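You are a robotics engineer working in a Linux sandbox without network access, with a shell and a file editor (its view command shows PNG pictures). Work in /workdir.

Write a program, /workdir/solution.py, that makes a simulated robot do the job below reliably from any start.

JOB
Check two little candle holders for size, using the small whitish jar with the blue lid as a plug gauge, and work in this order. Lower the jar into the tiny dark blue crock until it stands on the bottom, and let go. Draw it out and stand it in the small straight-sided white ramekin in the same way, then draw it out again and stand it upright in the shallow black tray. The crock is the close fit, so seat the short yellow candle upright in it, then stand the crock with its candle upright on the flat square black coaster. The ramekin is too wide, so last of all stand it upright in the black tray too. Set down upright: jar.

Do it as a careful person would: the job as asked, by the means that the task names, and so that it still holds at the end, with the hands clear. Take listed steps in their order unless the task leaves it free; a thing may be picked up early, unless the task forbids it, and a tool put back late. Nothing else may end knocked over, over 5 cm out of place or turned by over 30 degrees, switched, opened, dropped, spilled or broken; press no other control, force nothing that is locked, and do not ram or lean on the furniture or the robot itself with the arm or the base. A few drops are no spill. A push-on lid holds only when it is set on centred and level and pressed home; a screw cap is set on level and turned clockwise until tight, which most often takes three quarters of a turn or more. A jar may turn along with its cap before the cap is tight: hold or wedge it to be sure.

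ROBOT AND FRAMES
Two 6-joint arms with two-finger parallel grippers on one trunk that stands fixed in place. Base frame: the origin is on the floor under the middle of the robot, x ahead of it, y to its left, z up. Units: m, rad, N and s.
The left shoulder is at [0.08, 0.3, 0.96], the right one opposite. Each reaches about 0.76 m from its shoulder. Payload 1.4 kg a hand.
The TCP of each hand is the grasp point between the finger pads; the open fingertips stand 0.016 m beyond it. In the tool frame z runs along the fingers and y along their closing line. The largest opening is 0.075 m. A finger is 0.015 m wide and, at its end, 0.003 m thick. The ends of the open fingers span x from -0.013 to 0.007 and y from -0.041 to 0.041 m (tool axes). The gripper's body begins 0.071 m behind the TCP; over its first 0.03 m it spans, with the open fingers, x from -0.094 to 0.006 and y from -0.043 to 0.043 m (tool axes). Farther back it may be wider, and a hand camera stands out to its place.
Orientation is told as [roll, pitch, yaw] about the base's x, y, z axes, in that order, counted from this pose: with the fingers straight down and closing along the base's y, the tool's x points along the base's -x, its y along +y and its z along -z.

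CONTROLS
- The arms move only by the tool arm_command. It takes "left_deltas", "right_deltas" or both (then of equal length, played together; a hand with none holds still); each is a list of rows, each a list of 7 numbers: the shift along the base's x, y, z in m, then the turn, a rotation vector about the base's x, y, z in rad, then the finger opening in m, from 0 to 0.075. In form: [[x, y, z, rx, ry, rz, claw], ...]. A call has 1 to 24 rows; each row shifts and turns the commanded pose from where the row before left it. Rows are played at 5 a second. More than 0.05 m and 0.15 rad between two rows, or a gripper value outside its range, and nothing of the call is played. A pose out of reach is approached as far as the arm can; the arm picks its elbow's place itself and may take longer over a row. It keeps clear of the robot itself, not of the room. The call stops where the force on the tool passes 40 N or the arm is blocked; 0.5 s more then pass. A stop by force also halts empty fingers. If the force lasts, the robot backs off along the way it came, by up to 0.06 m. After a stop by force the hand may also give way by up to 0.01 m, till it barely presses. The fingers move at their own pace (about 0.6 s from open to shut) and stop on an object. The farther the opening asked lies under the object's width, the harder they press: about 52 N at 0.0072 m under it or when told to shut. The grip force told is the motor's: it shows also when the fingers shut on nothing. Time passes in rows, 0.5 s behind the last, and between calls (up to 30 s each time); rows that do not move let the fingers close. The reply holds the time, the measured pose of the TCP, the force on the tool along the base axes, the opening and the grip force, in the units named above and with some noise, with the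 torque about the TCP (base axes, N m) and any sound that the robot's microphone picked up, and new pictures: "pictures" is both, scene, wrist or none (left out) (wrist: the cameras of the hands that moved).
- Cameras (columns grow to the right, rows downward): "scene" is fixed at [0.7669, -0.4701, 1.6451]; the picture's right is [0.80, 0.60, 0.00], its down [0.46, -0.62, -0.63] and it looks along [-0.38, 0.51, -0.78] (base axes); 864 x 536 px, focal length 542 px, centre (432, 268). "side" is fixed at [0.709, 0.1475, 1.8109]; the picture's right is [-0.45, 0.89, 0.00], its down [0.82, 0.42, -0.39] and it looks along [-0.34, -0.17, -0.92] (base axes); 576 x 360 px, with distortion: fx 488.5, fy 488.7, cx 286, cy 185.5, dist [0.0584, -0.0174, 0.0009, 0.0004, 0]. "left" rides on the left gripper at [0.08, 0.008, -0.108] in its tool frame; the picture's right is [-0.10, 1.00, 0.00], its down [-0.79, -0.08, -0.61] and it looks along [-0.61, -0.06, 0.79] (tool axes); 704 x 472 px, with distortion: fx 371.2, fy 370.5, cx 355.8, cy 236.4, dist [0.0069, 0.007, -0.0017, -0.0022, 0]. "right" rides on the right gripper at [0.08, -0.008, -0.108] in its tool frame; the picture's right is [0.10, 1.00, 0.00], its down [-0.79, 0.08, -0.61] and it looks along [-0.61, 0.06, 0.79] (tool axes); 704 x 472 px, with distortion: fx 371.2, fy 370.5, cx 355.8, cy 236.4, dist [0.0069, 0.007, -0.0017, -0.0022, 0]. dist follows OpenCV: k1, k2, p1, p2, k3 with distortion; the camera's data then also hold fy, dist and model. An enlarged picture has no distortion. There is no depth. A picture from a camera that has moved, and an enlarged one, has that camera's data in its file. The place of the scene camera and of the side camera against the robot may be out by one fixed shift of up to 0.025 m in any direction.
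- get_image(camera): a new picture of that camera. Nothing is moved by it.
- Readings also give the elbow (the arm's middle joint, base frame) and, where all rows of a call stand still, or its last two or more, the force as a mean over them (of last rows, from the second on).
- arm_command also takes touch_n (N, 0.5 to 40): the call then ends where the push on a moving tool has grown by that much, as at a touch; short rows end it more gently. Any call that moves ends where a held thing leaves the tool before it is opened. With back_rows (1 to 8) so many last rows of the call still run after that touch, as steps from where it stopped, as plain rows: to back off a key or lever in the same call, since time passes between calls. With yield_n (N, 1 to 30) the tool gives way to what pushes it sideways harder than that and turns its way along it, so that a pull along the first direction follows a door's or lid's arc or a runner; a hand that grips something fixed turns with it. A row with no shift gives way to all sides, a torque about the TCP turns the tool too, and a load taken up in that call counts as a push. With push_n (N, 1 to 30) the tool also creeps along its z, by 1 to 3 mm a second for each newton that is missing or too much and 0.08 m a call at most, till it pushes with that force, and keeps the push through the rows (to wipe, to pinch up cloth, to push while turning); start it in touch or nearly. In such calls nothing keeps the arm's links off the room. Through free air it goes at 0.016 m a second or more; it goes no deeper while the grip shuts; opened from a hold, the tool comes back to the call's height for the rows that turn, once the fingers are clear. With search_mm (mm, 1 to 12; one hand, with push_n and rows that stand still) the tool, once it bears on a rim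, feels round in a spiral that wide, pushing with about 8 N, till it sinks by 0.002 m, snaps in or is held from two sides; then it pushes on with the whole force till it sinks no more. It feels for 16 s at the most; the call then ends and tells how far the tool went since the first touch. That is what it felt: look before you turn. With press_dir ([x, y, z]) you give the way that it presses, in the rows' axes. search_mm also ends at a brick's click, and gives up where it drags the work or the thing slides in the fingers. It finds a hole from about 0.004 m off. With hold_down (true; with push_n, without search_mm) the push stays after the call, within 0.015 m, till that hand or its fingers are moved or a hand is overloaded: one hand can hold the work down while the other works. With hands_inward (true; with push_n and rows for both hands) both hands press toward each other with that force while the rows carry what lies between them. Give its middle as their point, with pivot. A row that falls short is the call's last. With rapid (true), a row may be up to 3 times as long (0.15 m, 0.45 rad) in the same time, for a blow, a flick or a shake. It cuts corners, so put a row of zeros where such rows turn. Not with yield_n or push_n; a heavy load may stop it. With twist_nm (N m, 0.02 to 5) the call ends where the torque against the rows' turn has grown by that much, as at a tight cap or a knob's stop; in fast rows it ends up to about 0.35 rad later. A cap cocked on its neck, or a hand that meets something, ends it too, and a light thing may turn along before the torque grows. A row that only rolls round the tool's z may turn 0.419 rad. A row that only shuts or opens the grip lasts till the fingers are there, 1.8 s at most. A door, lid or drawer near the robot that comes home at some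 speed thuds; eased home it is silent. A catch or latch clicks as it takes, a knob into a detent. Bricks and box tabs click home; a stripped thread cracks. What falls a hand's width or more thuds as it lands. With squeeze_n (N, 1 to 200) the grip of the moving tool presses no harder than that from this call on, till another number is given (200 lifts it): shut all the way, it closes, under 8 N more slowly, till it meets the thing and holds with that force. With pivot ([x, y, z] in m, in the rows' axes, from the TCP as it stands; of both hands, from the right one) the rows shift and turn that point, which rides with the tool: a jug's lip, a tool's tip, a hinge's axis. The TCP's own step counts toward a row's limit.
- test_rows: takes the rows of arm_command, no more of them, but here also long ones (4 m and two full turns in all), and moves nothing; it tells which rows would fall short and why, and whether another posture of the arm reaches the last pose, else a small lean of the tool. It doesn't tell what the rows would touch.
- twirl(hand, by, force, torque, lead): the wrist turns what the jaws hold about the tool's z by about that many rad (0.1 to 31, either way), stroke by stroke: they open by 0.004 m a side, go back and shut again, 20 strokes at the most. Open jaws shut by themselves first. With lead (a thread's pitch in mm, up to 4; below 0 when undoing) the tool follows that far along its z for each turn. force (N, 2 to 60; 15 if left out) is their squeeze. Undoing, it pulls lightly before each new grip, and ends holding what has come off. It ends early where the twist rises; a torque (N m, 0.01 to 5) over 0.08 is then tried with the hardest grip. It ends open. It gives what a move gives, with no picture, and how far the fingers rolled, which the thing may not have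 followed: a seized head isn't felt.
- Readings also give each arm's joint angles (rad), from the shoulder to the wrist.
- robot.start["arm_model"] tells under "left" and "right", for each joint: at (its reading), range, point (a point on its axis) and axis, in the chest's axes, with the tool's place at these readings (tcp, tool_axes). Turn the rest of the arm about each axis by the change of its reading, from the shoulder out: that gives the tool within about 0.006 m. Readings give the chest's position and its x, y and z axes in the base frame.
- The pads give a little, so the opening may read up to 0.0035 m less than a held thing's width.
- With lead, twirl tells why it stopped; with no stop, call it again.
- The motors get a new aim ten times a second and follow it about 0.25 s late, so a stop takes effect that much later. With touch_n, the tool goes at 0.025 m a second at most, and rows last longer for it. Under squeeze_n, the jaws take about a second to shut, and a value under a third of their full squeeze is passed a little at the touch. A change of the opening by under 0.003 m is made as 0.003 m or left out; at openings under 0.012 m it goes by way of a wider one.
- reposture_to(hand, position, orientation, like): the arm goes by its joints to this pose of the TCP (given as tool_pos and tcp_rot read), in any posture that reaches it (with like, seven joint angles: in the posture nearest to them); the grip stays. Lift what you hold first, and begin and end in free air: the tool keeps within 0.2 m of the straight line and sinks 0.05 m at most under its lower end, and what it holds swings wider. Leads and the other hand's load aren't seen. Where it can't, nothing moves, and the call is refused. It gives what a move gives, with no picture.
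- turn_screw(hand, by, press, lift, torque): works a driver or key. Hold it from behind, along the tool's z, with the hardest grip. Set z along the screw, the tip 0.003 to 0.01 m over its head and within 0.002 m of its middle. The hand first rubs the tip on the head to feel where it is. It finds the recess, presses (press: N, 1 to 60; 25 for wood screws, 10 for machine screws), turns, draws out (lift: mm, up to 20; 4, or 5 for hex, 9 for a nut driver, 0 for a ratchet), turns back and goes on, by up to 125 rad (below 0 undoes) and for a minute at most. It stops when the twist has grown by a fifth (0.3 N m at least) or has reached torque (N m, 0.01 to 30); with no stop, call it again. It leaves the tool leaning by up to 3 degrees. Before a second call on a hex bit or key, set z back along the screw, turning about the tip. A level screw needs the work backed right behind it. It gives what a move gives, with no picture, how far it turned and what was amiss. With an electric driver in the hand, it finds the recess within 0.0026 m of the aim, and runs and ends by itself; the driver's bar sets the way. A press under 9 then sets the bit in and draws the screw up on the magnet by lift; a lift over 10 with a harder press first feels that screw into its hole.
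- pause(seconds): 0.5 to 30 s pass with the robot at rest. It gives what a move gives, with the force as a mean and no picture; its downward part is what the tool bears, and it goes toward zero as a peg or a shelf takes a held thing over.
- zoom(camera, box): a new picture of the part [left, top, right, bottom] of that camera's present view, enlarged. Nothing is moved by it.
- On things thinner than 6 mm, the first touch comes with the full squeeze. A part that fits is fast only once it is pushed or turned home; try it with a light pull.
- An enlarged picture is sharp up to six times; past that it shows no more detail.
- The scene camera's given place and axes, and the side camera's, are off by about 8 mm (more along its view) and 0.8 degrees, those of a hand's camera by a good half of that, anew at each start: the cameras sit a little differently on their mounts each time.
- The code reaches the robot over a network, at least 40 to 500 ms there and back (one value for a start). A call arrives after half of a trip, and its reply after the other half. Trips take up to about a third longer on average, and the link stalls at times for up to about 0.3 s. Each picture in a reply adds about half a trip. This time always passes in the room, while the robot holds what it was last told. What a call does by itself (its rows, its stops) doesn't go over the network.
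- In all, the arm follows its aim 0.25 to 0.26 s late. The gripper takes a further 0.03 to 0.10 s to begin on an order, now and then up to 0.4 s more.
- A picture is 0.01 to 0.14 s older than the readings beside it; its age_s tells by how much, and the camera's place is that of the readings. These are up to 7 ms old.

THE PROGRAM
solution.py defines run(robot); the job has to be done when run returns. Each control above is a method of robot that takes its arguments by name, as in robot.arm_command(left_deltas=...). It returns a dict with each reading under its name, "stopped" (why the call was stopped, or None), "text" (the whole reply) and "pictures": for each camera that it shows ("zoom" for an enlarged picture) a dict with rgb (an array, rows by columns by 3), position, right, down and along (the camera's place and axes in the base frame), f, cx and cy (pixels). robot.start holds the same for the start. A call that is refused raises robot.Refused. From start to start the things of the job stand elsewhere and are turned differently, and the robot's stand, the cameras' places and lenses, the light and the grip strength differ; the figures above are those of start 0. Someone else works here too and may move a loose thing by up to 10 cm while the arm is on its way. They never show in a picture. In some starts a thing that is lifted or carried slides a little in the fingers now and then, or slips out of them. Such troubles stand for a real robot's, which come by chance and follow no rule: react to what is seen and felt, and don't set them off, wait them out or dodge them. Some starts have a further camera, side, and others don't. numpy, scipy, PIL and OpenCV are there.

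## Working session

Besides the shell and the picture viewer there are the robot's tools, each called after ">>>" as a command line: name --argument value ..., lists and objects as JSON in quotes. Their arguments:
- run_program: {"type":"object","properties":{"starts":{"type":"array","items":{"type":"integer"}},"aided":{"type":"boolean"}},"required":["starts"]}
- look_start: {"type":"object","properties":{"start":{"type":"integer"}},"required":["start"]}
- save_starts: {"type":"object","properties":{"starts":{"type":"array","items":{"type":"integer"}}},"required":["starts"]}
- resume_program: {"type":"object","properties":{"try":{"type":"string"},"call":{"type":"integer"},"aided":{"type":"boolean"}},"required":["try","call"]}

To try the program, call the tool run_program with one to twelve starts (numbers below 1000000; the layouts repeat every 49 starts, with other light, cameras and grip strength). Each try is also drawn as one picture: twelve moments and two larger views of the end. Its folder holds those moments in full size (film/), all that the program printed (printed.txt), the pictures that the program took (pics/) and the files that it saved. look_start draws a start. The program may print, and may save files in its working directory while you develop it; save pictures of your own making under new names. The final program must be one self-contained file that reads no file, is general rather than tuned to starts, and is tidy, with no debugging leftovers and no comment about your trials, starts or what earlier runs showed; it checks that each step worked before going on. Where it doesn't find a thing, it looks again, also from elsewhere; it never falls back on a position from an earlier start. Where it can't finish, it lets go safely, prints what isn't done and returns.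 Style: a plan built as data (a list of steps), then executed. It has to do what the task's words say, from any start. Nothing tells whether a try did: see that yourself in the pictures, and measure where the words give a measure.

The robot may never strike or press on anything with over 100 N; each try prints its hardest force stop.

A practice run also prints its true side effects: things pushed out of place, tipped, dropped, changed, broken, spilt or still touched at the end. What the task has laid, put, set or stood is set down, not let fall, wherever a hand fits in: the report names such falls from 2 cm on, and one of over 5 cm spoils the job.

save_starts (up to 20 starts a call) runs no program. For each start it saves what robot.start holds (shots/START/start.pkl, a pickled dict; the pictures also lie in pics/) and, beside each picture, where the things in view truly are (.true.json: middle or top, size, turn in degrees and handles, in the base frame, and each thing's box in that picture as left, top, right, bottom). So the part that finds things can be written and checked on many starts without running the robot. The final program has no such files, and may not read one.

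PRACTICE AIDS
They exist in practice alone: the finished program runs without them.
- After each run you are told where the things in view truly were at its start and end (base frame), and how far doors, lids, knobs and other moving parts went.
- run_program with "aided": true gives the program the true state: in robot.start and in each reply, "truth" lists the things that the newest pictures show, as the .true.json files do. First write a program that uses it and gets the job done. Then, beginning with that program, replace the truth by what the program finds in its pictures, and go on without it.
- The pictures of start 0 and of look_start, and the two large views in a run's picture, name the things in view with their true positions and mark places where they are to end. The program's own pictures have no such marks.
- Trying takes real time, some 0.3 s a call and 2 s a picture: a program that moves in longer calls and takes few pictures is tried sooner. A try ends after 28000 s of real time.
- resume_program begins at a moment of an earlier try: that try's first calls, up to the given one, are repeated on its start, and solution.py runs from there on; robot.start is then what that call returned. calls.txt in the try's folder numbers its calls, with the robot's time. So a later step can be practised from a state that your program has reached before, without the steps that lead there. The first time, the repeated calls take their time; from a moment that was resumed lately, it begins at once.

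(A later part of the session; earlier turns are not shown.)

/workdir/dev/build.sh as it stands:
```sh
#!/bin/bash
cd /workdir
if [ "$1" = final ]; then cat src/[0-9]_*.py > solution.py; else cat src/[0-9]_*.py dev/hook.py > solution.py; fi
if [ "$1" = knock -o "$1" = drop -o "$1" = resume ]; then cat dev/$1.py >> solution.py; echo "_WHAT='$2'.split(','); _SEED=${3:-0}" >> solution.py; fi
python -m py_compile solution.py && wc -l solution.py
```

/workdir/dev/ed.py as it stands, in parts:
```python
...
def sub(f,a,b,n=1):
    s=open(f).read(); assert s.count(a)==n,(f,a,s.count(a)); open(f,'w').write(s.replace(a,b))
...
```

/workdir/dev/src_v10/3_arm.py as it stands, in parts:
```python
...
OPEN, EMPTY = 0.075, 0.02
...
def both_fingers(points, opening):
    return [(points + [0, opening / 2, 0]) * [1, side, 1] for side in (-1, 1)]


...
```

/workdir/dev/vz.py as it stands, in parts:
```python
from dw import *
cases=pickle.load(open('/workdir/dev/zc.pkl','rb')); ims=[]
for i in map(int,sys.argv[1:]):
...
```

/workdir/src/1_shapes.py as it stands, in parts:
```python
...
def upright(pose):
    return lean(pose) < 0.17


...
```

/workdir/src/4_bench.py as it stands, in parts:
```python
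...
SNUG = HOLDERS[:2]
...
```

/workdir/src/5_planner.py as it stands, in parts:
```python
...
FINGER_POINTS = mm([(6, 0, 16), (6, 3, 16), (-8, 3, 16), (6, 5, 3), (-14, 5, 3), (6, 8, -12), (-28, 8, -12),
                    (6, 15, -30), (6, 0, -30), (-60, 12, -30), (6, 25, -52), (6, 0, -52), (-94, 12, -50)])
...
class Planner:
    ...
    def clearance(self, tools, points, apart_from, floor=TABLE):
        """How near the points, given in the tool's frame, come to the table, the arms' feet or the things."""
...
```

```bash
cd /workdir; cat src/5_planner.py
```

```text
# ---------------------------------------------------------------- choosing grips and ways

PINCH = 0.007
FINGERTIP = 0.011
GRIP_HEIGHTS = {'jar': [0.05, 0.063], 'candle': [0.047], 'crock': [0.044, 0.052], 'ramekin': [0.024, 0.03]}
TILTS = np.radians(np.arange(20, 70, 5))
STRETCHED_TILTS = np.radians(np.arange(55, 75, 2.5))
ALL_TILTS = np.radians(np.arange(-140, 150, 10))
HEADINGS = np.radians(np.arange(-180, 180, 10))
FINGER_POINTS = mm([(6, 0, 16), (6, 3, 16), (-8, 3, 16), (6, 5, 3), (-14, 5, 3), (6, 8, -12), (-28, 8, -12),
                    (6, 15, -30), (6, 0, -30), (-60, 12, -30), (6, 25, -52), (6, 0, -52), (-94, 12, -50)])
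BODY_POINTS = mm([(6, y, z) for y in (-60, -40, -20, 0, 20, 40, 60) for z in (-65, -98)]
                 + [(-94, y, z) for y in (-45, -15, 15, 45) for z in (-65, -98)]
                 + [(x, 0, -135) for x in (-80, 5, 25, 45, 65)]
                 + [(-80, 0, -170), (-10, 0, -170), (-10, 0, -210), (-44, 40, -170), (-44, -40, -170)])
CAMERA_POINTS = mm([(x, y, z) for x in (-13, 13) for y in (-13, 13) for z in (2, -26)] + [(0, -13, -12)])
IN_SIGHT, NEAR_BY = (0.06, 0.045), (0.025, 0.015)
UNWORKABLE = 50
DETOUR = 5
Grip = namedtuple('Grip', 'hand seat awkwardness')
Move = namedtuple('Move', 'effort grip name holder spot attitude', defaults=[np.eye(4)])


def seat_for(tilt, height, pinch=PINCH):
    """The pose, in the tool's frame, of a thing that is pinched at this height by fingers tilted from its axis."""
    return inverse(frame(UP * height, turn([0, -tilt, 0]) @ DOWN) @ frame(-UP * pinch))


def stance(place, heading, seat):
    """The tool's pose at which a thing in this seat is at this place, with the hand turned round it to the heading."""
    grip, way = inverse(seat), bearing(place)
    footing = frame(place[:3, 3]) @ spin(way) @ frame(axes=turn([0, lean(place), 0]))
    return footing @ spin(heading + (way if inverted(place) else -way) - np.arctan2(-grip[0, 1], grip[1, 1])) @ grip


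def headings(place):
    return HEADINGS if upright(place) or inverted(place) else HEADINGS + bearing(place)


def stood_off(tools, back, up):
    """The poses raised, and drawn back against the way that the fingers point."""
    ahead = tools[..., :3, 2] * [1, 1, 0]
    return shifted(tools, up * UP - back * ahead / np.maximum(np.linalg.norm(ahead, axis=-1, keepdims=True), 0.34))


def strain(room, plenty):
    """The cost of having so little room; it is prohibitive where there is none."""
    return 6 * ramp(room, plenty, 0) ** 2 + (room < 0.002) * (UNWORKABLE - 1000 * room)


def cheapest(moves):
    return min(moves, key=lambda move: move.effort, default=Move(np.inf, None, None, None, None))


def workable(grips, *costs):
    """The grips for which one of the costs is bearable, with those costs."""
    useful = np.flatnonzero(np.min(costs, 0) < UNWORKABLE)
    return [grips[k] for k in useful], *(cost[useful] for cost in costs)


class Planner:
    def __init__(self, bench, hands):
        self.bench, self.hands = bench, hands
        self.table_spots, self.whim, self.random = None, 0, np.random.default_rng(0)

    def clearance(self, tools, points, apart_from, floor=TABLE):
        """How near the points, given in the tool's frame, come to the table, the arms' feet or the things."""
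        points = apply(tools, points).astype(np.float32)
        gaps = points[..., 2] - floor
        for hand in self.hands:
            gaps = np.minimum(gaps, np.linalg.norm((points - hand.base)[..., :2], axis=-1) - 0.06)
        for name, place in self.bench.places.items():
            if name not in apart_from:
                gaps = np.minimum(gaps, SHAPES[name].distance(apply(inverse(place), points)))
        return gaps.min(-1)

    @staticmethod
    def body(hand):
        return np.r_[BODY_POINTS, apply(hand.mount, CAMERA_POINTS)]

    def efforts(self, hand, name, place, seat, depth, moved=(), slack=0):
        """For each heading, the cost of taking the thing from this place, or of setting it down there."""
        group, holder = list(self.bench.group(name)) + list(moved), self.bench.holder(name, place)
        tools = stance(place, headings(place), seat)
        offsets = (0, 0), (0, depth + 0.014), NEAR_BY, (0.06, depth + 0.03)
        tools = np.array([stood_off(tools, *offset) for offset in offsets])
        joints = hand.posture(hand.as_read(tools, 1))
        cost = strain(joints.spare.min(0) + slack, 0.03)
        cost += (joints.angles[0, :, 4] - np.pi / 2) ** 2 + 0.3 * joints.angles[0, :, 5] ** 2
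        near = cost < max(2 * UNWORKABLE, cost.min() + 1)
        fingers = self.clearance(tools[:, near], np.concatenate(both_fingers(FINGER_POINTS, OPEN)),
                                 group + [holder] * (holder in SNUG and upright(place)))
        body = self.clearance(tools[:, near], self.body(hand), group)
        cost[near] += strain(fingers.min(0) + slack, 0.012) + strain(body.min(0) + slack - 0.003, 0.022)
        cost[~near] += 2 * UNWORKABLE
        return cost

    def heading(self, hand, name, place, seat, former=None):
        """The best heading for taking or leaving the thing there; it keeps close to the former one, if any.

        The move has been chosen by now, so it may go on with a little less room than a plan asks for.
        """
        choices = headings(place)
        bias = self.whim * self.random.uniform(size=len(choices))
        if former is not None:
            bias = 400 * (1 - np.cos(choices - former))
        for slack in 0, 0.003:
            cost = self.efforts(hand, name, place, seat, self.bench.depth(name, place), slack=slack) + bias
            if cost.min() < UNWORKABLE:
                return choices[cost.argmin()]
        raise Setback(f'the {hand.side} hand has no room to work with the {name} there')

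    def grips(self, name, holders=()):
        """The ways to hold the thing above the rims of the holders, its present one first.

        After setbacks, `whim` varies which is preferred.
        """
        rim = max([SHAPES[holder].depth for holder in holders if holder in SNUG], default=0)
        heights = [height for height in GRIP_HEIGHTS[name] if height - FINGERTIP > rim] or GRIP_HEIGHTS[name][-1:]
        seats = [(seat_for(tilt, height), ((tilt - 0.5) / 0.45) ** 2 + 1.5 * ramp(tilt, 1, 1.15) + 1.5 * rank)
                 for tilt in TILTS for rank, height in enumerate(heights)]
        if name in SNUG:
            seats += [(seat_for(tilt, heights[-1] + 0.003, PINCH + 0.004), 8) for tilt in STRETCHED_TILTS]
        if name in self.bench.places and not upright(self.bench.places[name]):
            height = min((0.8 if rim else 0.65) * SHAPES[name].height, GRIP_HEIGHTS[name][0])
            seats = [(seat_for(tilt, height), 1) for tilt in ALL_TILTS]
        present = [Grip(hand, hand.load[name], 0) for hand in self.hands if hand.held == name]
        return present + [Grip(hand, seat, awkwardness + self.whim * self.random.uniform())
                          for hand in self.hands for seat, awkwardness in seats]

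    def costs(self, name, place, grips, depth=None, moved=()):
        depth = self.bench.depth(name, place) if depth is None else depth
        return np.array([self.efforts(hand, name, place, seat, depth, moved).min() + awkwardness / 2
                         for hand, seat, awkwardness in grips])

    def goal(self, holder, spot):
        """The place at a spot on the floor of a holder, or of the table."""
        position = apply(self.bench.places[holder], spot) if holder else spot
        return frame([*position[:2], self.bench.level(holder)])

    def room_at(self, name, holder, spot):
        """How far the thing would stand from all the others."""
        centre = self.goal(holder, spot)[:3, 3] + UP * 0.004
        apart = [holder, *self.bench.group(name), *(YAWS if holder in SNUG else ())]
        gaps = [SHAPES[other].off_axis(apply(inverse(there), centre)) - SHAPES[other].rim
                for other, there in self.bench.places.items() if other not in apart]
        return min(gaps, default=1) - SHAPES[name].radius

    def find_table_spots(self, view):
        """Notes the spots, among the things and just short of them, where the picture shows only the table or them.

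        Short of the things the table may end, so there the picture has to be as light as it is between them.
        """
        places, back = self.bench.places, inverse(self.bench.camera)
        items = [(SHAPES[name], back @ place) for name, place in places.items()]
        grid = np.mgrid[AREA[0]:AREA[1]:0.025, AREA[2]:AREA[3]:0.025, TABLE:1].reshape(3, -1).T
        patch = np.mgrid[-0.045:0.046:0.01, -0.045:0.046:0.01, 0:1].reshape(3, -1).T

        def insets(short):
            hull = cv2.convexHull(np.float32([place[:2, 3] - [x, 0] for place in places.values() for x in (0, short)]))
            return np.array([cv2.pointPolygonTest(hull, tuple(spot[:2]), True) for spot in grid])

        def colours(points):
            points = apply(back, points)
            return view.colours(view.pixels(points[uncovered(points, items, None)]))

        usual, near = np.median(colours(grid[insets(0) > -0.02])[:, 0]), insets(0.1) > 0
        self.table_spots = []
        for spot, inset in zip(grid[near], insets(0)[near]):
            lab = colours(patch + spot)
            likeness, light = view.likeness(lab), lab[:, 0] / usual
            bare = (ramp(likeness[BLUE], 0.3, 0) * ramp(light, 0.45, 0.6) if inset > 0.01
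                    else likeness[WOOD] * ramp(light, 0.68, 0.82))
            if len(lab) > 10 and bare.mean() > 0.88:
                self.table_spots.append(spot)

    def spots(self, name, holder):
        """The spots where the thing may be stood on the holder, or on the table among the other things."""
        if holder == 'tray':
            spots = [np.array([x, y, 0]) for x in (-0.065, -0.045, 0, 0.045, 0.065) for y in (-0.012, 0, 0.012)]
            spots = [spot for spot in spots if SHAPES[holder].inset(spot) > SHAPES[name].radius + 0.012]
        else:
            spots = [np.zeros(3)] if holder else self.table_spots
        return [spot for spot in spots if self.room_at(name, holder, spot) > (0.004 if holder else 0.025)]

    def giving(self, name, holder, spot, grips):
        """For each grip, the cost of setting the thing down at a spot."""
        cost = self.costs(name, self.goal(holder, spot), grips) + strain(self.room_at(name, holder, spot), 0.025)
        if not holder and name in self.bench.places:
            cost += 3 * np.linalg.norm(self.bench.places[name][:3, 3] - spot)
        return cost

    def crowding(self, step, spot):
        """The cost of setting down the thing that comes later, with this step's thing standing at the spot."""
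        if not step.leave_room_for:
            return 0
        later, before = step.leave_room_for, dict(self.bench.places)
        self.bench.places[step.thing] = self.goal(step.onto, spot)
        grips = [Grip(hand, seat_for(0.75, GRIP_HEIGHTS[later][0]), 0) for hand in self.hands]
        costs = [self.giving(later, step.onto, other, grips).min() for other in self.spots(later, step.onto)]
        self.bench.places = before
        return min(costs + [10])

    def next_move(self, step):
        """The best move toward the end of a step; if none is workable, one that takes a neighbour out of the way."""
        move = cheapest(self.moves(step, self.spots(step.thing, step.onto)))
        if move.effort > UNWORKABLE and step.thing in self.bench.places and all(hand.looks for hand in self.hands):
            return next((move for move in self.clearings(step) if move.effort < UNWORKABLE), move)
        return move

    def moves(self, step, spots):
        """The move straight to one of the spots and, if that is hard, those that first bring a thing within reach."""
        name, holder, places = step.thing, step.onto, self.bench.places
        if not spots:
            return
        held = name not in places
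        grips = self.grips(name, [holder] if held else [holder, self.bench.holder(name, places[name])])
        take = np.r_[0, np.full(len(grips) - 1, np.inf)] if held else self.costs(name, places[name], grips)
        give = np.array([self.giving(name, holder, spot, grips) + self.crowding(step, spot) for spot in spots])
        at, grip = np.unravel_index((take + give).argmin(), give.shape)
        effort = take[grip] + give[at, grip]
        yield Move(effort, grips[grip], name, holder, spots[at])
        if holder and effort > DETOUR + 3:
            yield from self.handovers(name, grips, take, give.min(0))
        if holder in SNUG and effort > DETOUR + 3 and not held:
            yield from self.fetchings(name, holder, grips, take)
        if not holder and effort > 3 * DETOUR and self.bench.unsteady(name):
            yield from self.turnings(name, grips, take, give.min(0))

    def handovers(self, name, grips, take, give):
        """Moves that stand the thing on the table, from where it can go on in another grip or hand."""
        grips, take, give = workable(grips, take, give)
        for spot in self.spots(name, None) if grips else ():
            there = self.giving(name, None, spot, grips)
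            effort = DETOUR + (take + there).min() + (there + give).min()
            yield Move(effort, grips[(take + there).argmin()], name, None, spot)

    def fetchings(self, name, holder, grips, take):
        """Moves that stand the holder where the thing is easier to put in."""
        shape, holds = SHAPES[holder], self.grips(holder)
        holds, fetch = workable(holds, self.costs(holder, self.bench.places[holder], holds))
        grips, take = workable(grips, take)
        for spot in self.spots(holder, None) if grips and holds else ():
            bring = fetch + self.giving(holder, None, spot, holds)
            floor = shifted(self.goal(None, spot), UP * shape.floor)
            after = take + self.costs(name, floor, grips, shape.depth, [holder])
            yield Move(DETOUR + bring.min() + after.min(), holds[bring.argmin()], holder, None, spot)

    def turnings(self, name, grips, take, give):
        """Moves that lay a toppled thing down elsewhere, turned so that it can then be stood up."""
        grips, take, give = workable(grips, take, give)
        spots = self.spots(name, None)
        for spot in spots[::len(spots) // 16 + 1] if grips else ():
            for attitude in SHAPES[name].toppled(12):
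                there = self.costs(name, self.goal(None, spot) @ attitude, grips)
                effort = 2 * DETOUR + (take + there).min() + (there + give).min()
                yield Move(effort, grips[(take + there).argmin()], name, None, spot, attitude)

    def clearings(self, step):
        """Moves that take a thing near those of the step farther away; the nearest one comes first."""
        bench, involved = self.bench, [self.bench.carrier(name) for name in step[:2] if name]
        centres = np.array([apply(bench.places[name], SHAPES[name].middle) for name in involved])

        def distance(point):
            return np.linalg.norm((centres - point)[:, :2], axis=1).min()

        loose = {name: distance(place[:3, 3]) for name, place in bench.places.items()
                 if name in GRIP_HEIGHTS and name not in involved and not bench.holder(name, place)}
        for name in sorted(loose, key=loose.get):
            if loose[name] < 0.13:
                spots = [spot for spot in self.spots(name, None) if distance(spot) > 0.14]
                yield cheapest(self.moves(Step(name, None), spots))

    def hull(self, hand):
        """Points on the hand and its load, in the tool's frame."""
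        rings = [apply(seat, SHAPES[name].grid[1:-1:2, ::3].reshape(-1, 3)) for name, seat in hand.load.items()]
        return np.concatenate([self.body(hand), *both_fingers(FINGER_POINTS, hand.opening), *rings])

    def exposure(self, hand, tools):
        """The cost of having the load high up, or away from where the table is known to be, in case it falls."""
        if not hand.load:
            return 0
        feet = (tools @ hand.load[hand.held])[..., :3, 3]
        known = np.array([*self.table_spots, *(place[:3, 3] for place in self.bench.places.values())])
        astray = np.linalg.norm(feet[..., None, :2] - known[:, :2], axis=-1).min(-1)
        return 8 * (feet[..., 2] - TABLE) + 4 * ramp(astray, 0.025, 0.06)

    def outlook(self, hand, tool, holder):
        """The shift from a pose just above a holder to one where the hand's camera sees it past the load."""
        aside = tool[:3, 1]
        shifts = np.array([back * unit(np.cross(UP, aside)) + side * aside + up * UP for up in (0.012, 0.03)
                           for back in (0.03, 0.06, 0.09, 0.12) for side in (0, -0.03, 0.03, -0.06, 0.06)])
        tools = shifted(tool, np.multiply.outer([1, 0.75, 0.5], shifts))
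        cost = (strain(self.clearance(tools, self.hull(hand), [holder]).min(0), 0.02)
                + strain(hand.posture(hand.as_read(tools, 1)).spare.min(0), 0.02)
                + self.exposure(hand, tools[0]) + 10 * np.linalg.norm(shifts, axis=1))
        for k, back in enumerate(inverse(tools[0] @ hand.mount) if holder else ()):
            names = [holder, *self.bench.places.keys() - {holder}]
            items = ([(SHAPES[name], back @ self.bench.places[name]) for name in names]
                     + [(SHAPES[name], inverse(hand.mount) @ seat) for name, seat in hand.load.items()])
            cost[k] += 8 * ramp(share_shown(hand.last_view, items, 0), 0.7, 0.1) ** 2
        return shifts[cost.argmin()]

    def route(self, hand, end):
        """Poses from where the hand is to the end that keep it and its load clear of everything."""
        start, t = hand.pose, np.linspace(0, 1, 21)[1:]
        straight = twisted(start, np.outer(t, twist_between(start, end)))
        straight = min((twisted(straight, np.outer(t, [0, 0, 0, 0, 0, extra])) for extra in (0, 2 * np.pi, -2 * np.pi)),
                       key=lambda tools: np.abs(hand.posture(tools).angles[:, 5]).max())
        if hand.posture(hand.as_read(straight, 1)).spare.min() < 0:
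            straight = hand.by_joints(start, end, t)
        bumps = np.array([np.interp(t, [0, 0.2, 0.5, 0.8, 1], np.eye(5)[k]) for k in (1, 2, 3)]).T
        points, margin = self.hull(hand), 0.03 if hand.looks else 0.06

        def ways(offsets):
            twists = np.zeros((len(offsets), len(t), 6))
            twists[..., [0, 1, 2, 5]] = bumps @ offsets
            return twisted(straight, twists)

        def cost(tools):
            steps = np.diff(tools[..., :3, 3], axis=1, prepend=np.tile(start[:3, 3], (len(tools), 1, 1)))
            lengths = np.linalg.norm(steps, axis=-1)
            risk = (strain(self.clearance(tools, points, (), TABLE + 0.012 * (not hand.load)), margin)
                    + strain(hand.posture(hand.as_read(tools, 1)).spare, 0.02) + self.exposure(hand, tools))
            return (risk * (0.01 + lengths)).sum(1) + 0.3 * lengths.sum(1) + 2 * (lengths ** 2).sum(1)

        best, spread = np.zeros((3, 4)), np.array([0.04, 0.04, 0.04, 0.15])
        pull = np.r_[unit((hand.base - start[:3, 3] / 2 - end[:3, 3] / 2) * [1, 1, 0]), 0]
        tries = np.array([np.tile(pull * back + [0, 0, up, 0], (3, 1))
                          for back in np.arange(-0.04, 0.2, 0.04) for up in np.arange(-0.02, 0.15, 0.02)])
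        for shrink in np.geomspace(1, 0.1, 9):
            best = tries[cost(ways(tries)).argmin()]
            tries = np.r_[best[None], best + self.random.normal(size=(50, 3, 4)) * spread * shrink]
        tools = ways(best[None])[0]
        if self.clearance(tools[1:-1], points, ()).min() < 0:
            raise Setback(f'the {hand.side} hand finds no clear way')
        return tools
```

```bash
cd /workdir; cat src/6_work.py
```

```text
# ---------------------------------------------------------------- doing the job

PARKING_TURNS = np.radians([70, 35, 0, 100])
WIDTHS = {'jar': (0.04, 0.044), 'candle': (0.037, 0.042), 'crock': (0.052, 0.058), 'ramekin': (0.065, 0.0735)}
ROUNDS, ATTEMPTS = 50, 13


class Worker:
    def __init__(self, robot):
        self.robot, self.hands = robot, [Hand(robot, side) for side in ('left', 'right')]
        self.bench = Bench(robot, self.hands)
        self.planner, self.made = Planner(self.bench, self.hands), set()
        self.bench.watch(self.bench.first_view, self.bench.camera, SURE)

    def hand_with(self, name):
        return next((hand for hand in self.hands if name in hand.load), None)

    # ---- getting about

    @staticmethod
    def aloft(hand, heading, distance, height, tilt=0.5):
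        position = [*hand.base[:2] + distance * np.array([np.cos(heading), np.sin(heading)]), TABLE + height]
        return stance(frame(position), heading, seat_for(tilt, 0))

    def parking(self, hand, choice):
        """A pose out of the way, over the table if the hand is loaded; the first choice hides least of the things."""
        eye, places = self.bench.camera[:3, 3], [place[:3, 3] for place in self.bench.places.values()]
        rays = unit(np.array([[0.5, 0, TABLE]] + places) - eye)
        if hand.load:
            poses = [stance(frame(spot + UP * 0.045), np.arctan2(*(spot - hand.base)[1::-1]), hand.load[hand.held])
                     for spot in self.planner.spots(hand.held, None)]
            poses = [pose for pose in poses if hand.posture(pose).spare > 0.02
                     and self.planner.clearance(pose, self.planner.body(hand), ()) > 0.02] or [hand.pose]
        else:
            poses = [self.aloft(hand, angle * np.sign(hand.base[1]), 0.25, 0.17) for angle in PARKING_TURNS]

        def hiding(tool):
            misses = np.linalg.norm(np.cross(hand.limbs(tool)[:, None] - eye, rays), axis=-1).min(0)
            return ramp(misses, 0.16, 0.04).sum()

        return sorted(poses, key=hiding)[choice * len(poses) // len(PARKING_TURNS)]

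    def travel(self, hand, end):
        for _ in range(2):
            if hand.follow(self.planner.route(hand, end)):
                return
        raise Setback(f'the {hand.side} hand was stopped on its way')

    def park(self, hand, choice=0):
        if hand.parked != choice:
            self.travel(hand, self.parking(hand, choice))
            hand.parked = choice

    def make_way_for(self, hand):
        self.park(next(other for other in self.hands if other is not hand))

    def get_ready(self):
        """Lifts the hands over the table's edge and maps the table."""
        for hand in self.hands:
            hand.follow([shifted(hand.pose, UP * max(TABLE + 0.11 - hand.pose[2, 3], 0)), self.parking(hand, 0)])
            hand.parked = 0
        self.bench.places.clear()
        self.survey()
        view = self.bench.scene_view()
        self.bench.level_camera(view)
        self.planner.find_table_spots(view)

    def viewpoints(self):
        """Pictures of the table with their cameras' poses: past the arms in several postures, then from the hands."""
        for choice in range(3):
            for hand in self.hands:
                with suppress(Setback):
                    self.park(hand, choice)
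            yield self.bench.scene_view(), self.bench.camera
        for hand in self.hands:
            self.park(hand)
        for hand in [hand for hand in self.hands if not hand.load]:
            for heading in np.radians([20, -15, -50]) * np.sign(hand.base[1]):
                with suppress(Setback):
                    self.travel(hand, self.aloft(hand, heading, 0.28, 0.15, tilt=0.25))
                yield hand.view(), hand.pose @ hand.mount
            self.park(hand)

    def survey(self):
        """Finds every thing that is not in a hand; for what stays hidden, looks again from elsewhere.

        A loaded hand has to stay over the table, so then only what has gone astray is insisted on.
        """
        missing = [name for name in SURE if not self.hand_with(name)]
        for view, camera in self.viewpoints():
            missing = self.bench.watch(view, camera, missing, anywhere=True)
            if any(hand.load for hand in self.hands):
                missing = [name for name in missing if name in self.bench.refuted]
            if not missing:
                return
        for name in missing:
            if name not in self.bench.refuted:
                raise self.bench.missed(name)

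    def take_bearings(self, hand, name):
        """A first look from well above the things, to learn how far the hand's readings are out."""
        self.make_way_for(hand)
        x, y = self.bench.places[name][:2, 3] - hand.base[:2]
        heading = np.arctan2(y, x) + 0.08 * self.planner.whim * self.planner.random.uniform(-1, 1)
        self.travel(hand, self.aloft(hand, heading, np.clip(np.hypot(x, y) - 0.15, 0.25, 0.42), 0.14))
        self.bench.watch(self.bench.scene_view(), self.bench.camera, list(self.bench.places))
        self.bench.look(hand, None)

    def arrive(self, hand, tool, name):
        """Goes to a pose near the named thing, and makes sure that the thing is still there."""
        bench = self.bench
        expected = bench.places.get(name)
        self.travel(hand, tool)
        bench.watch(bench.scene_view(), bench.camera, list(bench.places))
        if name and np.linalg.norm((bench.places[name] - expected)[:2, 3]) > 0.02:
            raise Setback(f'the {name} has been moved')
        bench.look(hand, name)

    # ---- taking and setting down

    def pick_up(self, hand, name, seat):
        bench, planner = self.bench, self.planner
        heading = planner.heading(hand, name, bench.places[name], seat)

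        def short_of_it(back, up):
            place = bench.places[name]
            return stood_off(stance(place, planner.heading(hand, name, place, seat, heading), seat), back, up)

        self.arrive(hand, short_of_it(*IN_SIGHT), name)
        hand.go(short_of_it(*NEAR_BY))
        bench.look(hand, name, close=True)
        hand.go(short_of_it(0, 0), within=0.002)
        (narrowest, widest), up = WIDTHS[name], 0
        for tries_left in 3, 2, 1, 0:
            bench.look(hand, name, close=True)
            hand.go(short_of_it(0, up), within=0.001)
            hand.grip(0)
            if narrowest - 0.003 * (not tries_left) < hand.opening < widest:
                break
            if not tries_left or hand.opening < EMPTY:
                raise Setback(f'the fingers did not close on the {name}')
            up += 0.002 if hand.opening >= widest else -0.002
            hand.grip(OPEN)
        group, seat = bench.group(name), inverse(hand.pose) @ bench.places[name]
        seat[1, 3] -= apply(seat, UP * GRIP_HEIGHTS[name][0])[1]
        hand.load = {other: seat @ offset for other, offset in group.items()}
        for other in group:
            del bench.places[other]
        self.draw_out(hand)

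    def drop_to_rest(self, hand):
        """The shift that brings the load down onto what is under it."""
        place = hand.pose @ hand.load[hand.held]
        return (self.bench.rested(hand.held, place) - place)[:3, 3]

    def draw_out(self, hand):
        """Lifts the load straight up until it is clear of what it was in or on."""
        name, start = hand.held, hand.pose
        rise = self.drop_to_rest(hand)[2] + self.bench.depth(name, start @ hand.load[name]) + 0.018
        for _ in range(10):
            risen = hand.pose[2, 3] - start[2, 3]
            if risen > rise - 0.003:
                return
            hand.follow([shifted(start, UP * min(risen + 0.015, rise + 0.002))], stride=0.012)
        raise Setback(f'the {name} does not come free')

    def set_down(self, hand, move):
        bench, planner, name, holder = self.bench, self.planner, hand.held, move.holder

        def goal():
            return planner.goal(holder, move.spot) @ move.attitude

        heading, depth = planner.heading(hand, name, goal(), hand.load[name]), bench.depth(name, goal())

        def above_it(up):
            return shifted(stance(goal(), heading, hand.load[name]), UP * up)

        outlook = planner.outlook(hand, above_it(depth + 0.013), holder)
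        self.arrive(hand, shifted(above_it(depth + 0.013), outlook), holder)
        hand.go(shifted(above_it(depth + 0.011), 0.45 * outlook))
        bench.look(hand, holder, close=True)
        for up in (depth + 0.005, depth - 0.012) if holder in SNUG else (0.012,):
            hand.go(above_it(up), touch_n=TOUCH)
            bench.look(hand, holder, close=True)
        fingertips = apply(above_it(0), FINGER_POINTS)[:, 2].min()
        drop = max(bench.level(holder) + depth + 0.001 - fingertips, 0) if holder in SNUG else 0
        if holder == 'crock':
            hand.go(above_it(0.022), within=0.002, touch_n=TOUCH)
        if drop > 0.003:
            hand.go(above_it(drop), within=0.002, touch_n=TOUCH)
        else:
            hand.follow([above_it(0.005)], stride=0.004, touch_n=TOUCH)
            hand.lower_onto(goal()[2, 3] + drop)
        self.let_go(hand)
        bench.look(hand, name, loose=True, close=True)
        place, rested = bench.places[name], bench.rested(name, bench.places[name])
        if bench.holder(name, place) != holder or not alike(place, goal()) or abs((place - rested)[2, 3]) > 0.006:
            raise bench.missed(name)
        bench.put(bench.group(name), rested)
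        for other in bench.group(name) if holder else ():
            bench.refuted.pop(other, None)

    def let_go(self, hand):
        """Opens the fingers and draws them back; what they held is taken to be under them."""
        start, name, load, hand.load = hand.pose, hand.held, hand.load, {}
        if load:
            group = {other: inverse(load[name]) @ seat for other, seat in load.items()}
            self.bench.put(group, self.bench.rested(name, start @ load[name]))
        hand.grip(OPEN)
        if not hand.follow([stood_off(start, 0.01, 0.02), stood_off(start, *IN_SIGHT)], stride=0.012):
            hand.rear()

    def get_rid(self, hand):
        """Frees the hand without a look; a load that it still has is first lowered onto the table by touch."""
        with suppress(Setback):
            if hand.laden:
                self.draw_out(hand)
                self.park(hand)
                hand.follow([shifted(hand.pose, self.drop_to_rest(hand))], stride=0.005, touch_n=TOUCH)
        self.bench.refuted.update({name: [] for name in hand.load})
        self.let_go(hand)

    # ---- the steps

    def errand(self, step, put_aside):
        """The step itself, or what has to be stood on the table first: a thing in hand, or one that has toppled."""
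        for hand in self.hands:
            if hand.load and (put_aside or hand.held != step.thing):
                return Step(hand.held, None)
        for name in step.onto, step.thing:
            if name in self.bench.places and not upright(self.bench.places[name]):
                return Step(name, None)
        return step

    def choose_move(self, step):
        """The next move. What a hand can reach is known only from its bearings, so they are taken where they matter."""
        while True:
            move = self.planner.next_move(step)
            hard = move.effort > DETOUR and not any(hand.load for hand in self.hands)
            unsure = [hand for hand in self.hands if not hand.looks and (hard or move.grip and hand is move.grip.hand)]
            if not unsure:
                break
            self.take_bearings(unsure[0], step.thing)
        if move.effort > UNWORKABLE:
            raise Setback(f'no hand can move the {step.thing}')
        return move

    def carry_out(self, step, put_aside):
        """Makes moves until the step is done."""
        for _ in range(7):
            if self.holds_good(step) and SHAPES[step.thing].height < SHAPES[step.onto].depth:
                return
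            move = self.choose_move(self.errand(step, put_aside))
            hand = move.grip.hand
            self.make_way_for(hand)
            if not hand.load:
                self.pick_up(hand, move.name, move.grip.seat)
            self.set_down(hand, move)
            if move.holder:
                return
            if self.bench.unsteady(move.name) and upright(move.attitude):
                self.survey()
        raise Setback(f'the {step.thing} gets no nearer to the {step.onto}')

    def holds_good(self, step):
        """Whether the step's thing stands upright where the step puts it."""
        if self.hand_with(step.thing):
            return step.onto in self.hand_with(step.thing).load
        place = self.bench.places.get(step.thing)
        return place is not None and upright(place) and self.bench.holder(step.thing, place) == step.onto

    def pending(self, plan):
        """The steps not yet made, after those whose result has to last but has come undone."""
        lasting = {step.thing: step for step in plan}.values()
        return [step for step in plan if step not in self.made or (step in lasting and not self.holds_good(step))]

    def recover(self, failures):
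        """Gets the hands clear, with what they still hold, and maps the table afresh."""
        for hand in self.hands:
            if hand.laden and failures % 4:
                self.draw_out(hand)
            elif hand.load or hand.order != OPEN or self.planner.clearance(hand.pose, FINGER_POINTS, ()) < 0.02:
                self.get_rid(hand)
            if failures % 3 == 0 and not hand.load:
                hand.forget_bearings()
        self.survey()

    def work(self, plan):
        """Goes through the plan, and checks at its end that all of it still holds; returns what is not done."""
        failures = 0
        for _ in range(ROUNDS):
            self.planner.whim, self.bench.leniency = np.clip(failures - 1, 0, 6), min(0.03 * failures, 0.18)
            try:
                if self.planner.table_spots is None:
                    self.get_ready()
                elif failures:
                    self.recover(failures)
                elif not self.pending(plan):
                    self.survey()
                if not self.pending(plan):
                    break
                step = self.pending(plan)[0]
                self.carry_out(step, put_aside=failures % 3 == 0)
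                self.made.add(step)
                failures = 0
            except (Setback, self.robot.Refused) as trouble:
                print(f'Setback: {trouble}.')
                failures += 1
                if failures == ATTEMPTS:
                    break
        return self.pending(plan)

    def stand_down(self):
        """Sets down whatever is still in a hand, and gets the hands clear."""
        for hand in self.hands:
            with suppress(Setback, self.robot.Refused):
                if hand.load or hand.order != OPEN:
                    self.get_rid(hand)
                self.park(hand)


def run(robot):
    worker = Worker(robot)
    undone = worker.work(PLAN)
    worker.stand_down()
    for step in undone:
        print(f'Not done: standing the {step.thing} in or on the {step.onto}.')
```

```bash
cd /workdir; dev/build.sh resume 039_start116,9,2; sed -n 125,135p runs/039_start116/calls.txt
```

```text
1872 solution.py
125 180.6 s arm_command
126 181.6 s arm_command
127 182.4 s arm_command
128 183.8 s arm_command
129 185.6 s arm_command
130 187.6 s arm_command
131 193.3 s arm_command
132 196.4 s arm_command
133 196.5 s get_image
134 200.0 s zoom
135 204.3 s zoom
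```

>>> resume_program --try "039_start116" --call 132 --aided true

```text
start 116: the program crashed; ended at 222 s after 5 calls; force stops 0; side effects: miniature jar was let fall 4 cm into its place; picture: runs/040_start116/film.png
truly, at the start (base frame, m): miniature jar middle [0.499, 0.127, 0.917], turned -61.0 degrees; blue pot top [0.47, -0.033, 0.886], turned 172.0 degrees; ramekin top [0.612, 0.092, 0.888], turned -109.0 degrees; black drip tray middle [0.499, 0.362, 0.892], turned 179.0 degrees; votive candle middle [0.432, -0.153, 0.905], turned 109.0 degrees; miniature blue crock middle [0.47, -0.033, 0.908], turned 172.0 degrees; slate coaster middle [0.63, -0.14, 0.884], turned 2.0 degrees; ramekin middle [0.612, 0.092, 0.897], turned -109.0 degrees; canning table middle drawer middle [0.606, 0.45, 0.743], slid to 0.0 (shut 0.0, open 0.36); canning table right drawer middle [0.606, -0.143, 0.743], slid to 0.0 (shut 0.0, open 0.36)
truly, at the end (base frame, m): miniature jar middle [0.614, 0.08, 0.929], turned -53.0 degrees; blue pot top [0.472, -0.036, 0.886], turned 174.0 degrees; ramekin top [0.613, 0.09, 0.888], turned -110.0 degrees; black drip tray middle [0.499, 0.362, 0.892], turned 179.0 degrees; votive candle middle [0.432, -0.153, 0.905], turned 109.0 degrees; miniature blue crock middle [0.472, -0.036, 0.908], turned 174.0 degrees; slate coaster middle [0.63, -0.14, 0.884], turned 2.0 degrees; ramekin middle [0.613, 0.09, 0.897], turned -110.0 degrees
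truly, parts that move: canning table middle drawer slides from 0 (shut) to 360 (open) mm: 0 at the start, 0 to 0 on the way, 0 at the end; canning table right drawer slides from 0 (shut) to 360 (open) mm: 0 at the start, 0 to 0 on the way, 0 at the end; tortilla press lever turns from 0 (shut) to 100 (open) degrees: -0 at the start, -0 to -0 on the way, -0 at the end
Traceback (most recent call last):
  File "solution.py", line 1870, in run
    try: _run3(_Resumed(robot,start))
         ~~~~~^^^^^^^^^^^^^^^^^^^^^^^
  File "solution.py", line 1843, in run
    r=_Robot(robot); _run(r)
                     ~~~~^^^
  File "solution.py", line 1759, in run
    undone = worker.work(PLAN)
  File "solution.py", line 1738, in work
    self.carry_out(step, put_aside=failures % 3 == 0)
    ~~~~~~~~~~~~~~^^^^^^^^^^^^^^^^^^^^^^^^^^^^^^^^^^^
  File "solution.py", line 1866, in _carry
    _co(s,step,put_aside); _say('RECOVERED'); raise SystemExit
    ~~~^^^^^^^^^^^^^^^^^^
  File "solution.py", line 1688, in carry_out
    move = self.choose_move(self.errand(step, put_aside))
  File "solution.py", line 1673, in choose_move
    move = self.planner.next_move(step)
  File "solution.py", line 1793, in new
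    try: r=old(s,*a,**k)
           ~~~^^^^^^^^^^
  File "solution.py", line 1302, in next_move
    move = cheapest(self.moves(step, self.spots(step.thing, step.onto)))
  File "solution.py", line 1148, in cheapest
    return min(moves, key=lambda move: move.effort, default=Move(np.inf, None, None, None, None))
  File "solution.py", line 1314, in moves
    take = np.r_[0, np.full(len(grips) - 1, np.inf)] if held else self.costs(name, places[name], grips)
                                                                  ~~~~~~~~~~^^^^^^^^^^^^^^^^^^^^^^^^^^^
  File "solution.py", line 1229, in costs
    return np.array([self.efforts(hand, name, place, seat, depth, moved).min() + awkwardness / 2
                     ~~~~~~~~~~~~^^^^^^^^^^^^^^^^^^^^^^^^^^^^^^^^^^^^^^^
  File "solution.py", line 1188, in efforts
    group + [holder] * (holder in SNUG and upright(place)))
            ~~~~~~~~~^~~~~~~~~~~~~~~~~~~~~~~~~~~~~~~~~~~~~
TypeError: can't multiply sequence by non-int of type 'numpy.bool'
```

```bash
cd /workdir; python - <<'E'
import sys; sys.path.insert(0,'/workdir/dev')
from ed import *
sub(P,"""        fingers = self.clearance(tools[:, near], np.concatenate(both_fingers(FINGER_POINTS, OPEN)),
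                                 group + [holder] * (holder in SNUG and upright(place)))
""","""        fingers = self.clearance(tools[:, near], np.concatenate(both_fingers(FINGER_POINTS, OPEN)),
                                 group + [holder] if holder in SNUG and upright(place) else group)
""")
E
dev/build.sh resume 039_start116,9,2; sed -n 60,100p src/4_bench.py
```

```text
1872 solution.py
    def depth(self, name, place):
        """How far the thing has to rise from this place to be clear of what it stands in."""
        holder = self.holder(name, place)
        return SHAPES[holder].depth if holder else 0

    def group(self, name):
        """The thing and what goes along in it, each with the pose in the thing's frame at which it comes to rest."""
        group = {name: np.eye(4)}
        for other, place in self.places.items():
            if name in SNUG and self.holder(other, place) == name:
                group[other] = inverse(self.places[name]) @ place
                if not self.wedged(other, place):
                    seat = frame(axes=group[other][:3, :3])
                    group[other] = shifted(seat, UP * (SHAPES[name].floor - SHAPES[other].lowest(seat)))
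        return group

    def carrier(self, name):
        """The thing itself, or the holder that it stands snugly in."""
        holder = self.holder(name, self.places[name]) if name else None
        return holder if holder in SNUG else name

    def tucked_away(self, name):
        """Whether the thing is in a toppled holder, where it may have slid and may not show."""
        return name in self.places and self.carrier(name) != name and not upright(self.places[self.carrier(name)])

    def gaps(self, name, points):
        """How near the points come to each thing that does not go along with the named one."""
        return {other: SHAPES[other].distance(apply(inverse(there), points)).min()
                for other, there in self.places.items() if other not in self.group(name)}

    def possible(self, name, place):
        """Whether the thing can be at this place, given where the others are."""
        shape, holder = SHAPES[name], self.holder(name, place)
        if holder in SNUG:
            fits = (shape.radius < SHAPES[holder].rim - 0.005 and upright(self.places[holder])
                    and (self.rested(name, place) - place)[2, 3] < 0.012)
        else:
            fits = not holder or name not in YAWS
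        gaps = self.gaps(name, apply(place, 0.4 * shape.middle + 0.6 * shape.grid.reshape(-1, 3)))
        return fits and (name in HOLDERS or all(gap > 0 for other, gap in gaps.items() if other != holder))
```

>>> resume_program --try "039_start116" --call 132 --aided true

```text
start 116: the program ran to its end; ended at 385 s after 99 calls; force stops 0; side effects: none; picture: runs/041_start116/film.png
truly, at the start (base frame, m): miniature jar middle [0.499, 0.127, 0.917], turned -61.0 degrees; blue pot top [0.47, -0.033, 0.886], turned 172.0 degrees; ramekin top [0.612, 0.092, 0.888], turned -109.0 degrees; black drip tray middle [0.499, 0.362, 0.892], turned 179.0 degrees; votive candle middle [0.432, -0.153, 0.905], turned 109.0 degrees; miniature blue crock middle [0.47, -0.033, 0.908], turned 172.0 degrees; slate coaster middle [0.63, -0.14, 0.884], turned 2.0 degrees; ramekin middle [0.612, 0.092, 0.897], turned -109.0 degrees; canning table middle drawer middle [0.606, 0.45, 0.743], slid to 0.0 (shut 0.0, open 0.36); canning table right drawer middle [0.606, -0.143, 0.743], slid to 0.0 (shut 0.0, open 0.36)
truly, at the end (base frame, m): miniature jar middle [0.549, 0.375, 0.921], turned 5.0 degrees; blue pot top [0.472, -0.036, 0.886], turned 174.0 degrees; ramekin top [0.611, 0.089, 0.888], turned -108.0 degrees; black drip tray middle [0.499, 0.362, 0.892], turned 179.0 degrees; votive candle middle [0.432, -0.153, 0.905], turned 109.0 degrees; miniature blue crock middle [0.472, -0.036, 0.908], turned 174.0 degrees; slate coaster middle [0.63, -0.14, 0.884], turned 2.0 degrees; ramekin middle [0.611, 0.089, 0.897], turned -108.0 degrees; canning table middle drawer middle [0.606, 0.45, 0.743], slid to 0.0 (shut 0.0, open 0.36);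 half-frozen pork cube middle [0.737, 0.503, 0.898], turned 150.0 degrees; half-frozen pork cube middle [0.76, 0.464, 0.898], turned -90.0 degrees; pork dish middle [0.76, 0.49, 0.895], turned -90.0 degrees; half-frozen pork cube middle [0.783, 0.503, 0.898], turned 30.0 degrees; masa dough ball middle [0.762, 0.066, 0.902]; dough plate middle [0.76, 0.065, 0.892], turned -90.0 degrees; tortilla press middle [0.861, 0.25, 0.907], turned -90.0 degrees
truly, parts that move: canning table middle drawer slides from 0 (shut) to 360 (open) mm: 0 at the start, 0 to 0 on the way, 0 at the end; canning table right drawer slides from 0 (shut) to 360 (open) mm: 0 at the start, 0 to 0 on the way, 0 at the end; tortilla press lever turns from 0 (shut) to 100 (open) degrees: -0 at the start, -0 to -0 on the way, -0 at the end
recovered
```

```bash
cd /workdir; grep -v '^  c' runs/041_start116/dbg.txt | cut -c1-220 | head -60
```

```text
W1 c0 unseen [] moved [] maperr 
HUNT c5 jar 0.82 [625 87 930] [0.08 -0.56 0.83] true [614 80 929] 34
W2 c5 unseen [] moved ['jar[-5 9]'] maperr ram[7 10] cro[11 7] can[10 7] tra[9 9] coa[11 7] jar[11 7] jar axis[0.08 -0.56 0.83] truetilt 34
MOVE right jar > None [525 100 880] tilt 60 effort 1.7 
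W3 c8 unseen [] moved [] maperr ram[7 10] cro[11 7] can[10 7] tra[9 9] coa[11 7] jar[11 7] jar axis[0.08 -0.56 0.83] truetilt 34
L1 c9 r None: ram 0.93/0.8 cro 0.93/1.0 tra 0.49/0.7 coa 0.98/1.0 jar 0.92/0.8 | jump[6.0 12.1 4.3][1.6 -2.5 -0.7] 2.2s 
MOVE right jar > None [550 150 880] tilt 60 effort 2.5 
W4 c11 unseen [] moved [] maperr ram[9 8] cro[10 7] can[10 7] tra[8 8] coa[11 9] jar[10 9] jar axis[0.08 -0.55 0.83] truetilt 34
L2 c12 r jar: ram 0.92/0.6 jar 0.94/0.8 | jump[-3.3 2.6 -1.0][0.0 0.1 0.3] z17.0 lean33.9 0.4s 
L3 c15 r jar: ram 0.86/0.6 jar 0.89/0.7 | jump[-0.0 1.2 -0.4][-0.1 0.1 -0.1] z17.5 lean34.3 0.4s 
L4 c19 r jar: ram 0.87/0.7 jar 0.92/0.7 | jump[-0.1 -0.2 0.1][0.1 -0.1 0.1] z17.6 lean34.0 0.3s 
W5 c31 unseen ['crock', 'candle'] moved [] maperr ram[13 9] cro[10 7] can[10 7] tra[8 8] coa[11 9]
L5 c32 r None: jar 0.89/0.8 ram 0.91/0.8 tra 0.76/0.7 | jump[1.2 1.9 -1.0][-0.3 0.1 0.3] slip[5.0 -0.4 2.0] lean2.2 0.3s 
L6 c38 r None: jar 0.87/0.8 ram 0.97/0.8 tra 0.95/0.6 | jump[1.9 0.2 -0.6][-0.0 -0.0 -0.2] slip[0.0 0.1 -0.0] lean0.4 0.3s 
L7 c43 r None: jar 0.86/0.8 ram 0.95/0.8 tra 0.97/0.6 | jump[0.0 1.8 -0.1][0.1 -0.1 0.0] slip[0.2 -0.0 -0.3] lean0.1 0.3s 
L8 c51 r jar: ram 0.94/0.8 tra 0.97/0.7 jar 0.90/0.9 | jump[1.1 0.0 1.1][0.0 -0.1 -0.1] z0.3 lean1.0 0.4s 
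HUNT c55 jar 0.88 [550 152 917] [-0.00 0.01 1.00] true [540 144 917] 0
W6 c55 unseen [] moved ['jar[-3 -4]'] maperr ram[11 10] cro[10 7] can[10 7] tra[8 4] coa[11 9] jar[10 8] jar axis[0.00 0.00 1.00] truetilt 0
MOVE left jar > tray [45 12 0] tilt 30 effort 0.0 
W7 c58 unseen ['crock', 'candle'] moved [] maperr ram[11 10] cro[10 7] can[10 7] tra[8 4] coa[11 9] jar[10 8] jar axis[0.00 0.00 1.00] truetilt 0
L9 c59 l None: ram 0.95/0.6 cro 0.82/1.0 can 0.88/0.5 tra 0.78/0.5 coa 0.97/0.6 jar 0.87/1.0 | jump[8.4 8.9 2.6][2.7 -1.6 -2.5] 2.1s 
MOVE left jar > tray [45 12 0] tilt 30 effort 0.0 
HUNT c62 jar 0.41 [561 77 918] [0.05 -0.03 -1.00] true [540 144 917] 0
W8 c62 unseen ['crock', 'coaster', 'jar'] moved [] maperr ram[9 9] cro[10 7] can[10 7] tra[8 7] coa[12 7] jar[10 8] jar axis[-0.01 0.01 1.00] truetilt 0
L10 c63 l jar: ram 0.94/0.6 cro 0.92/0.7 tra 0.64/0.2 coa 1.00/0.9 jar 0.84/1.0 | jump[0.4 -1.2 -0.2][0.2 -0.2 0.0] z-0.6 lean0.3 0.5s 
L11 c67 l jar: ram 0.94/0.4 cro 0.95/0.3 tra 0.99/0.0 coa 1.00/0.9 jar 0.84/1.0 | jump[0.0 -0.4 -0.1][0.0 0.1 0.1] z-0.3 lean0.3 0.5s 
L12 c70 l jar: ram 0.88/0.3 tra 0.00/0.0 coa 0.96/1.0 jar 0.84/1.0 | jump[0.6 0.8 0.5][0.0 0.1 0.1] z-0.3 lean0.4 0.4s 
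W9 c82 unseen [] moved [] maperr ram[8 8] cro[10 8] can[10 7] tra[8 7] coa[12 6]
L13 c83 l tray: jar 0.88/0.8 tra 0.95/0.5 | jump[-1.6 -1.7 -0.4][-0.0 0.3 0.1] slip[-0.0 -0.0 -0.7] lean0.2 rel[19.8 -29.2 74.4] true[20 -29 74] 0.5s 
L14 c89 l tray: jar 0.86/0.8 tra 0.99/0.4 | jump[0.1 0.0 0.2][-0.0 0.1 0.1] slip[0.1 0.0 -0.1] lean0.1 rel[34.1 -3.8 66.5] true[35 -4 66] 0.5s 
L15 c92 l tray: jar 0.78/0.8 tra 1.00/0.4 | jump[0.2 -0.2 0.4][0.1 0.0 0.1] slip[-0.6 -0.3 0.8] lean0.5 rel[45.2 11.6 39.6] true[45 12 40] 1.1s 
L16 c99 l jar: tra 1.00/0.5 jar 0.85/1.0 | jump[0.7 0.4 0.3][0.1 0.1 0.1] z4.5 lean0.4 0.3s 
RECOVERED
```

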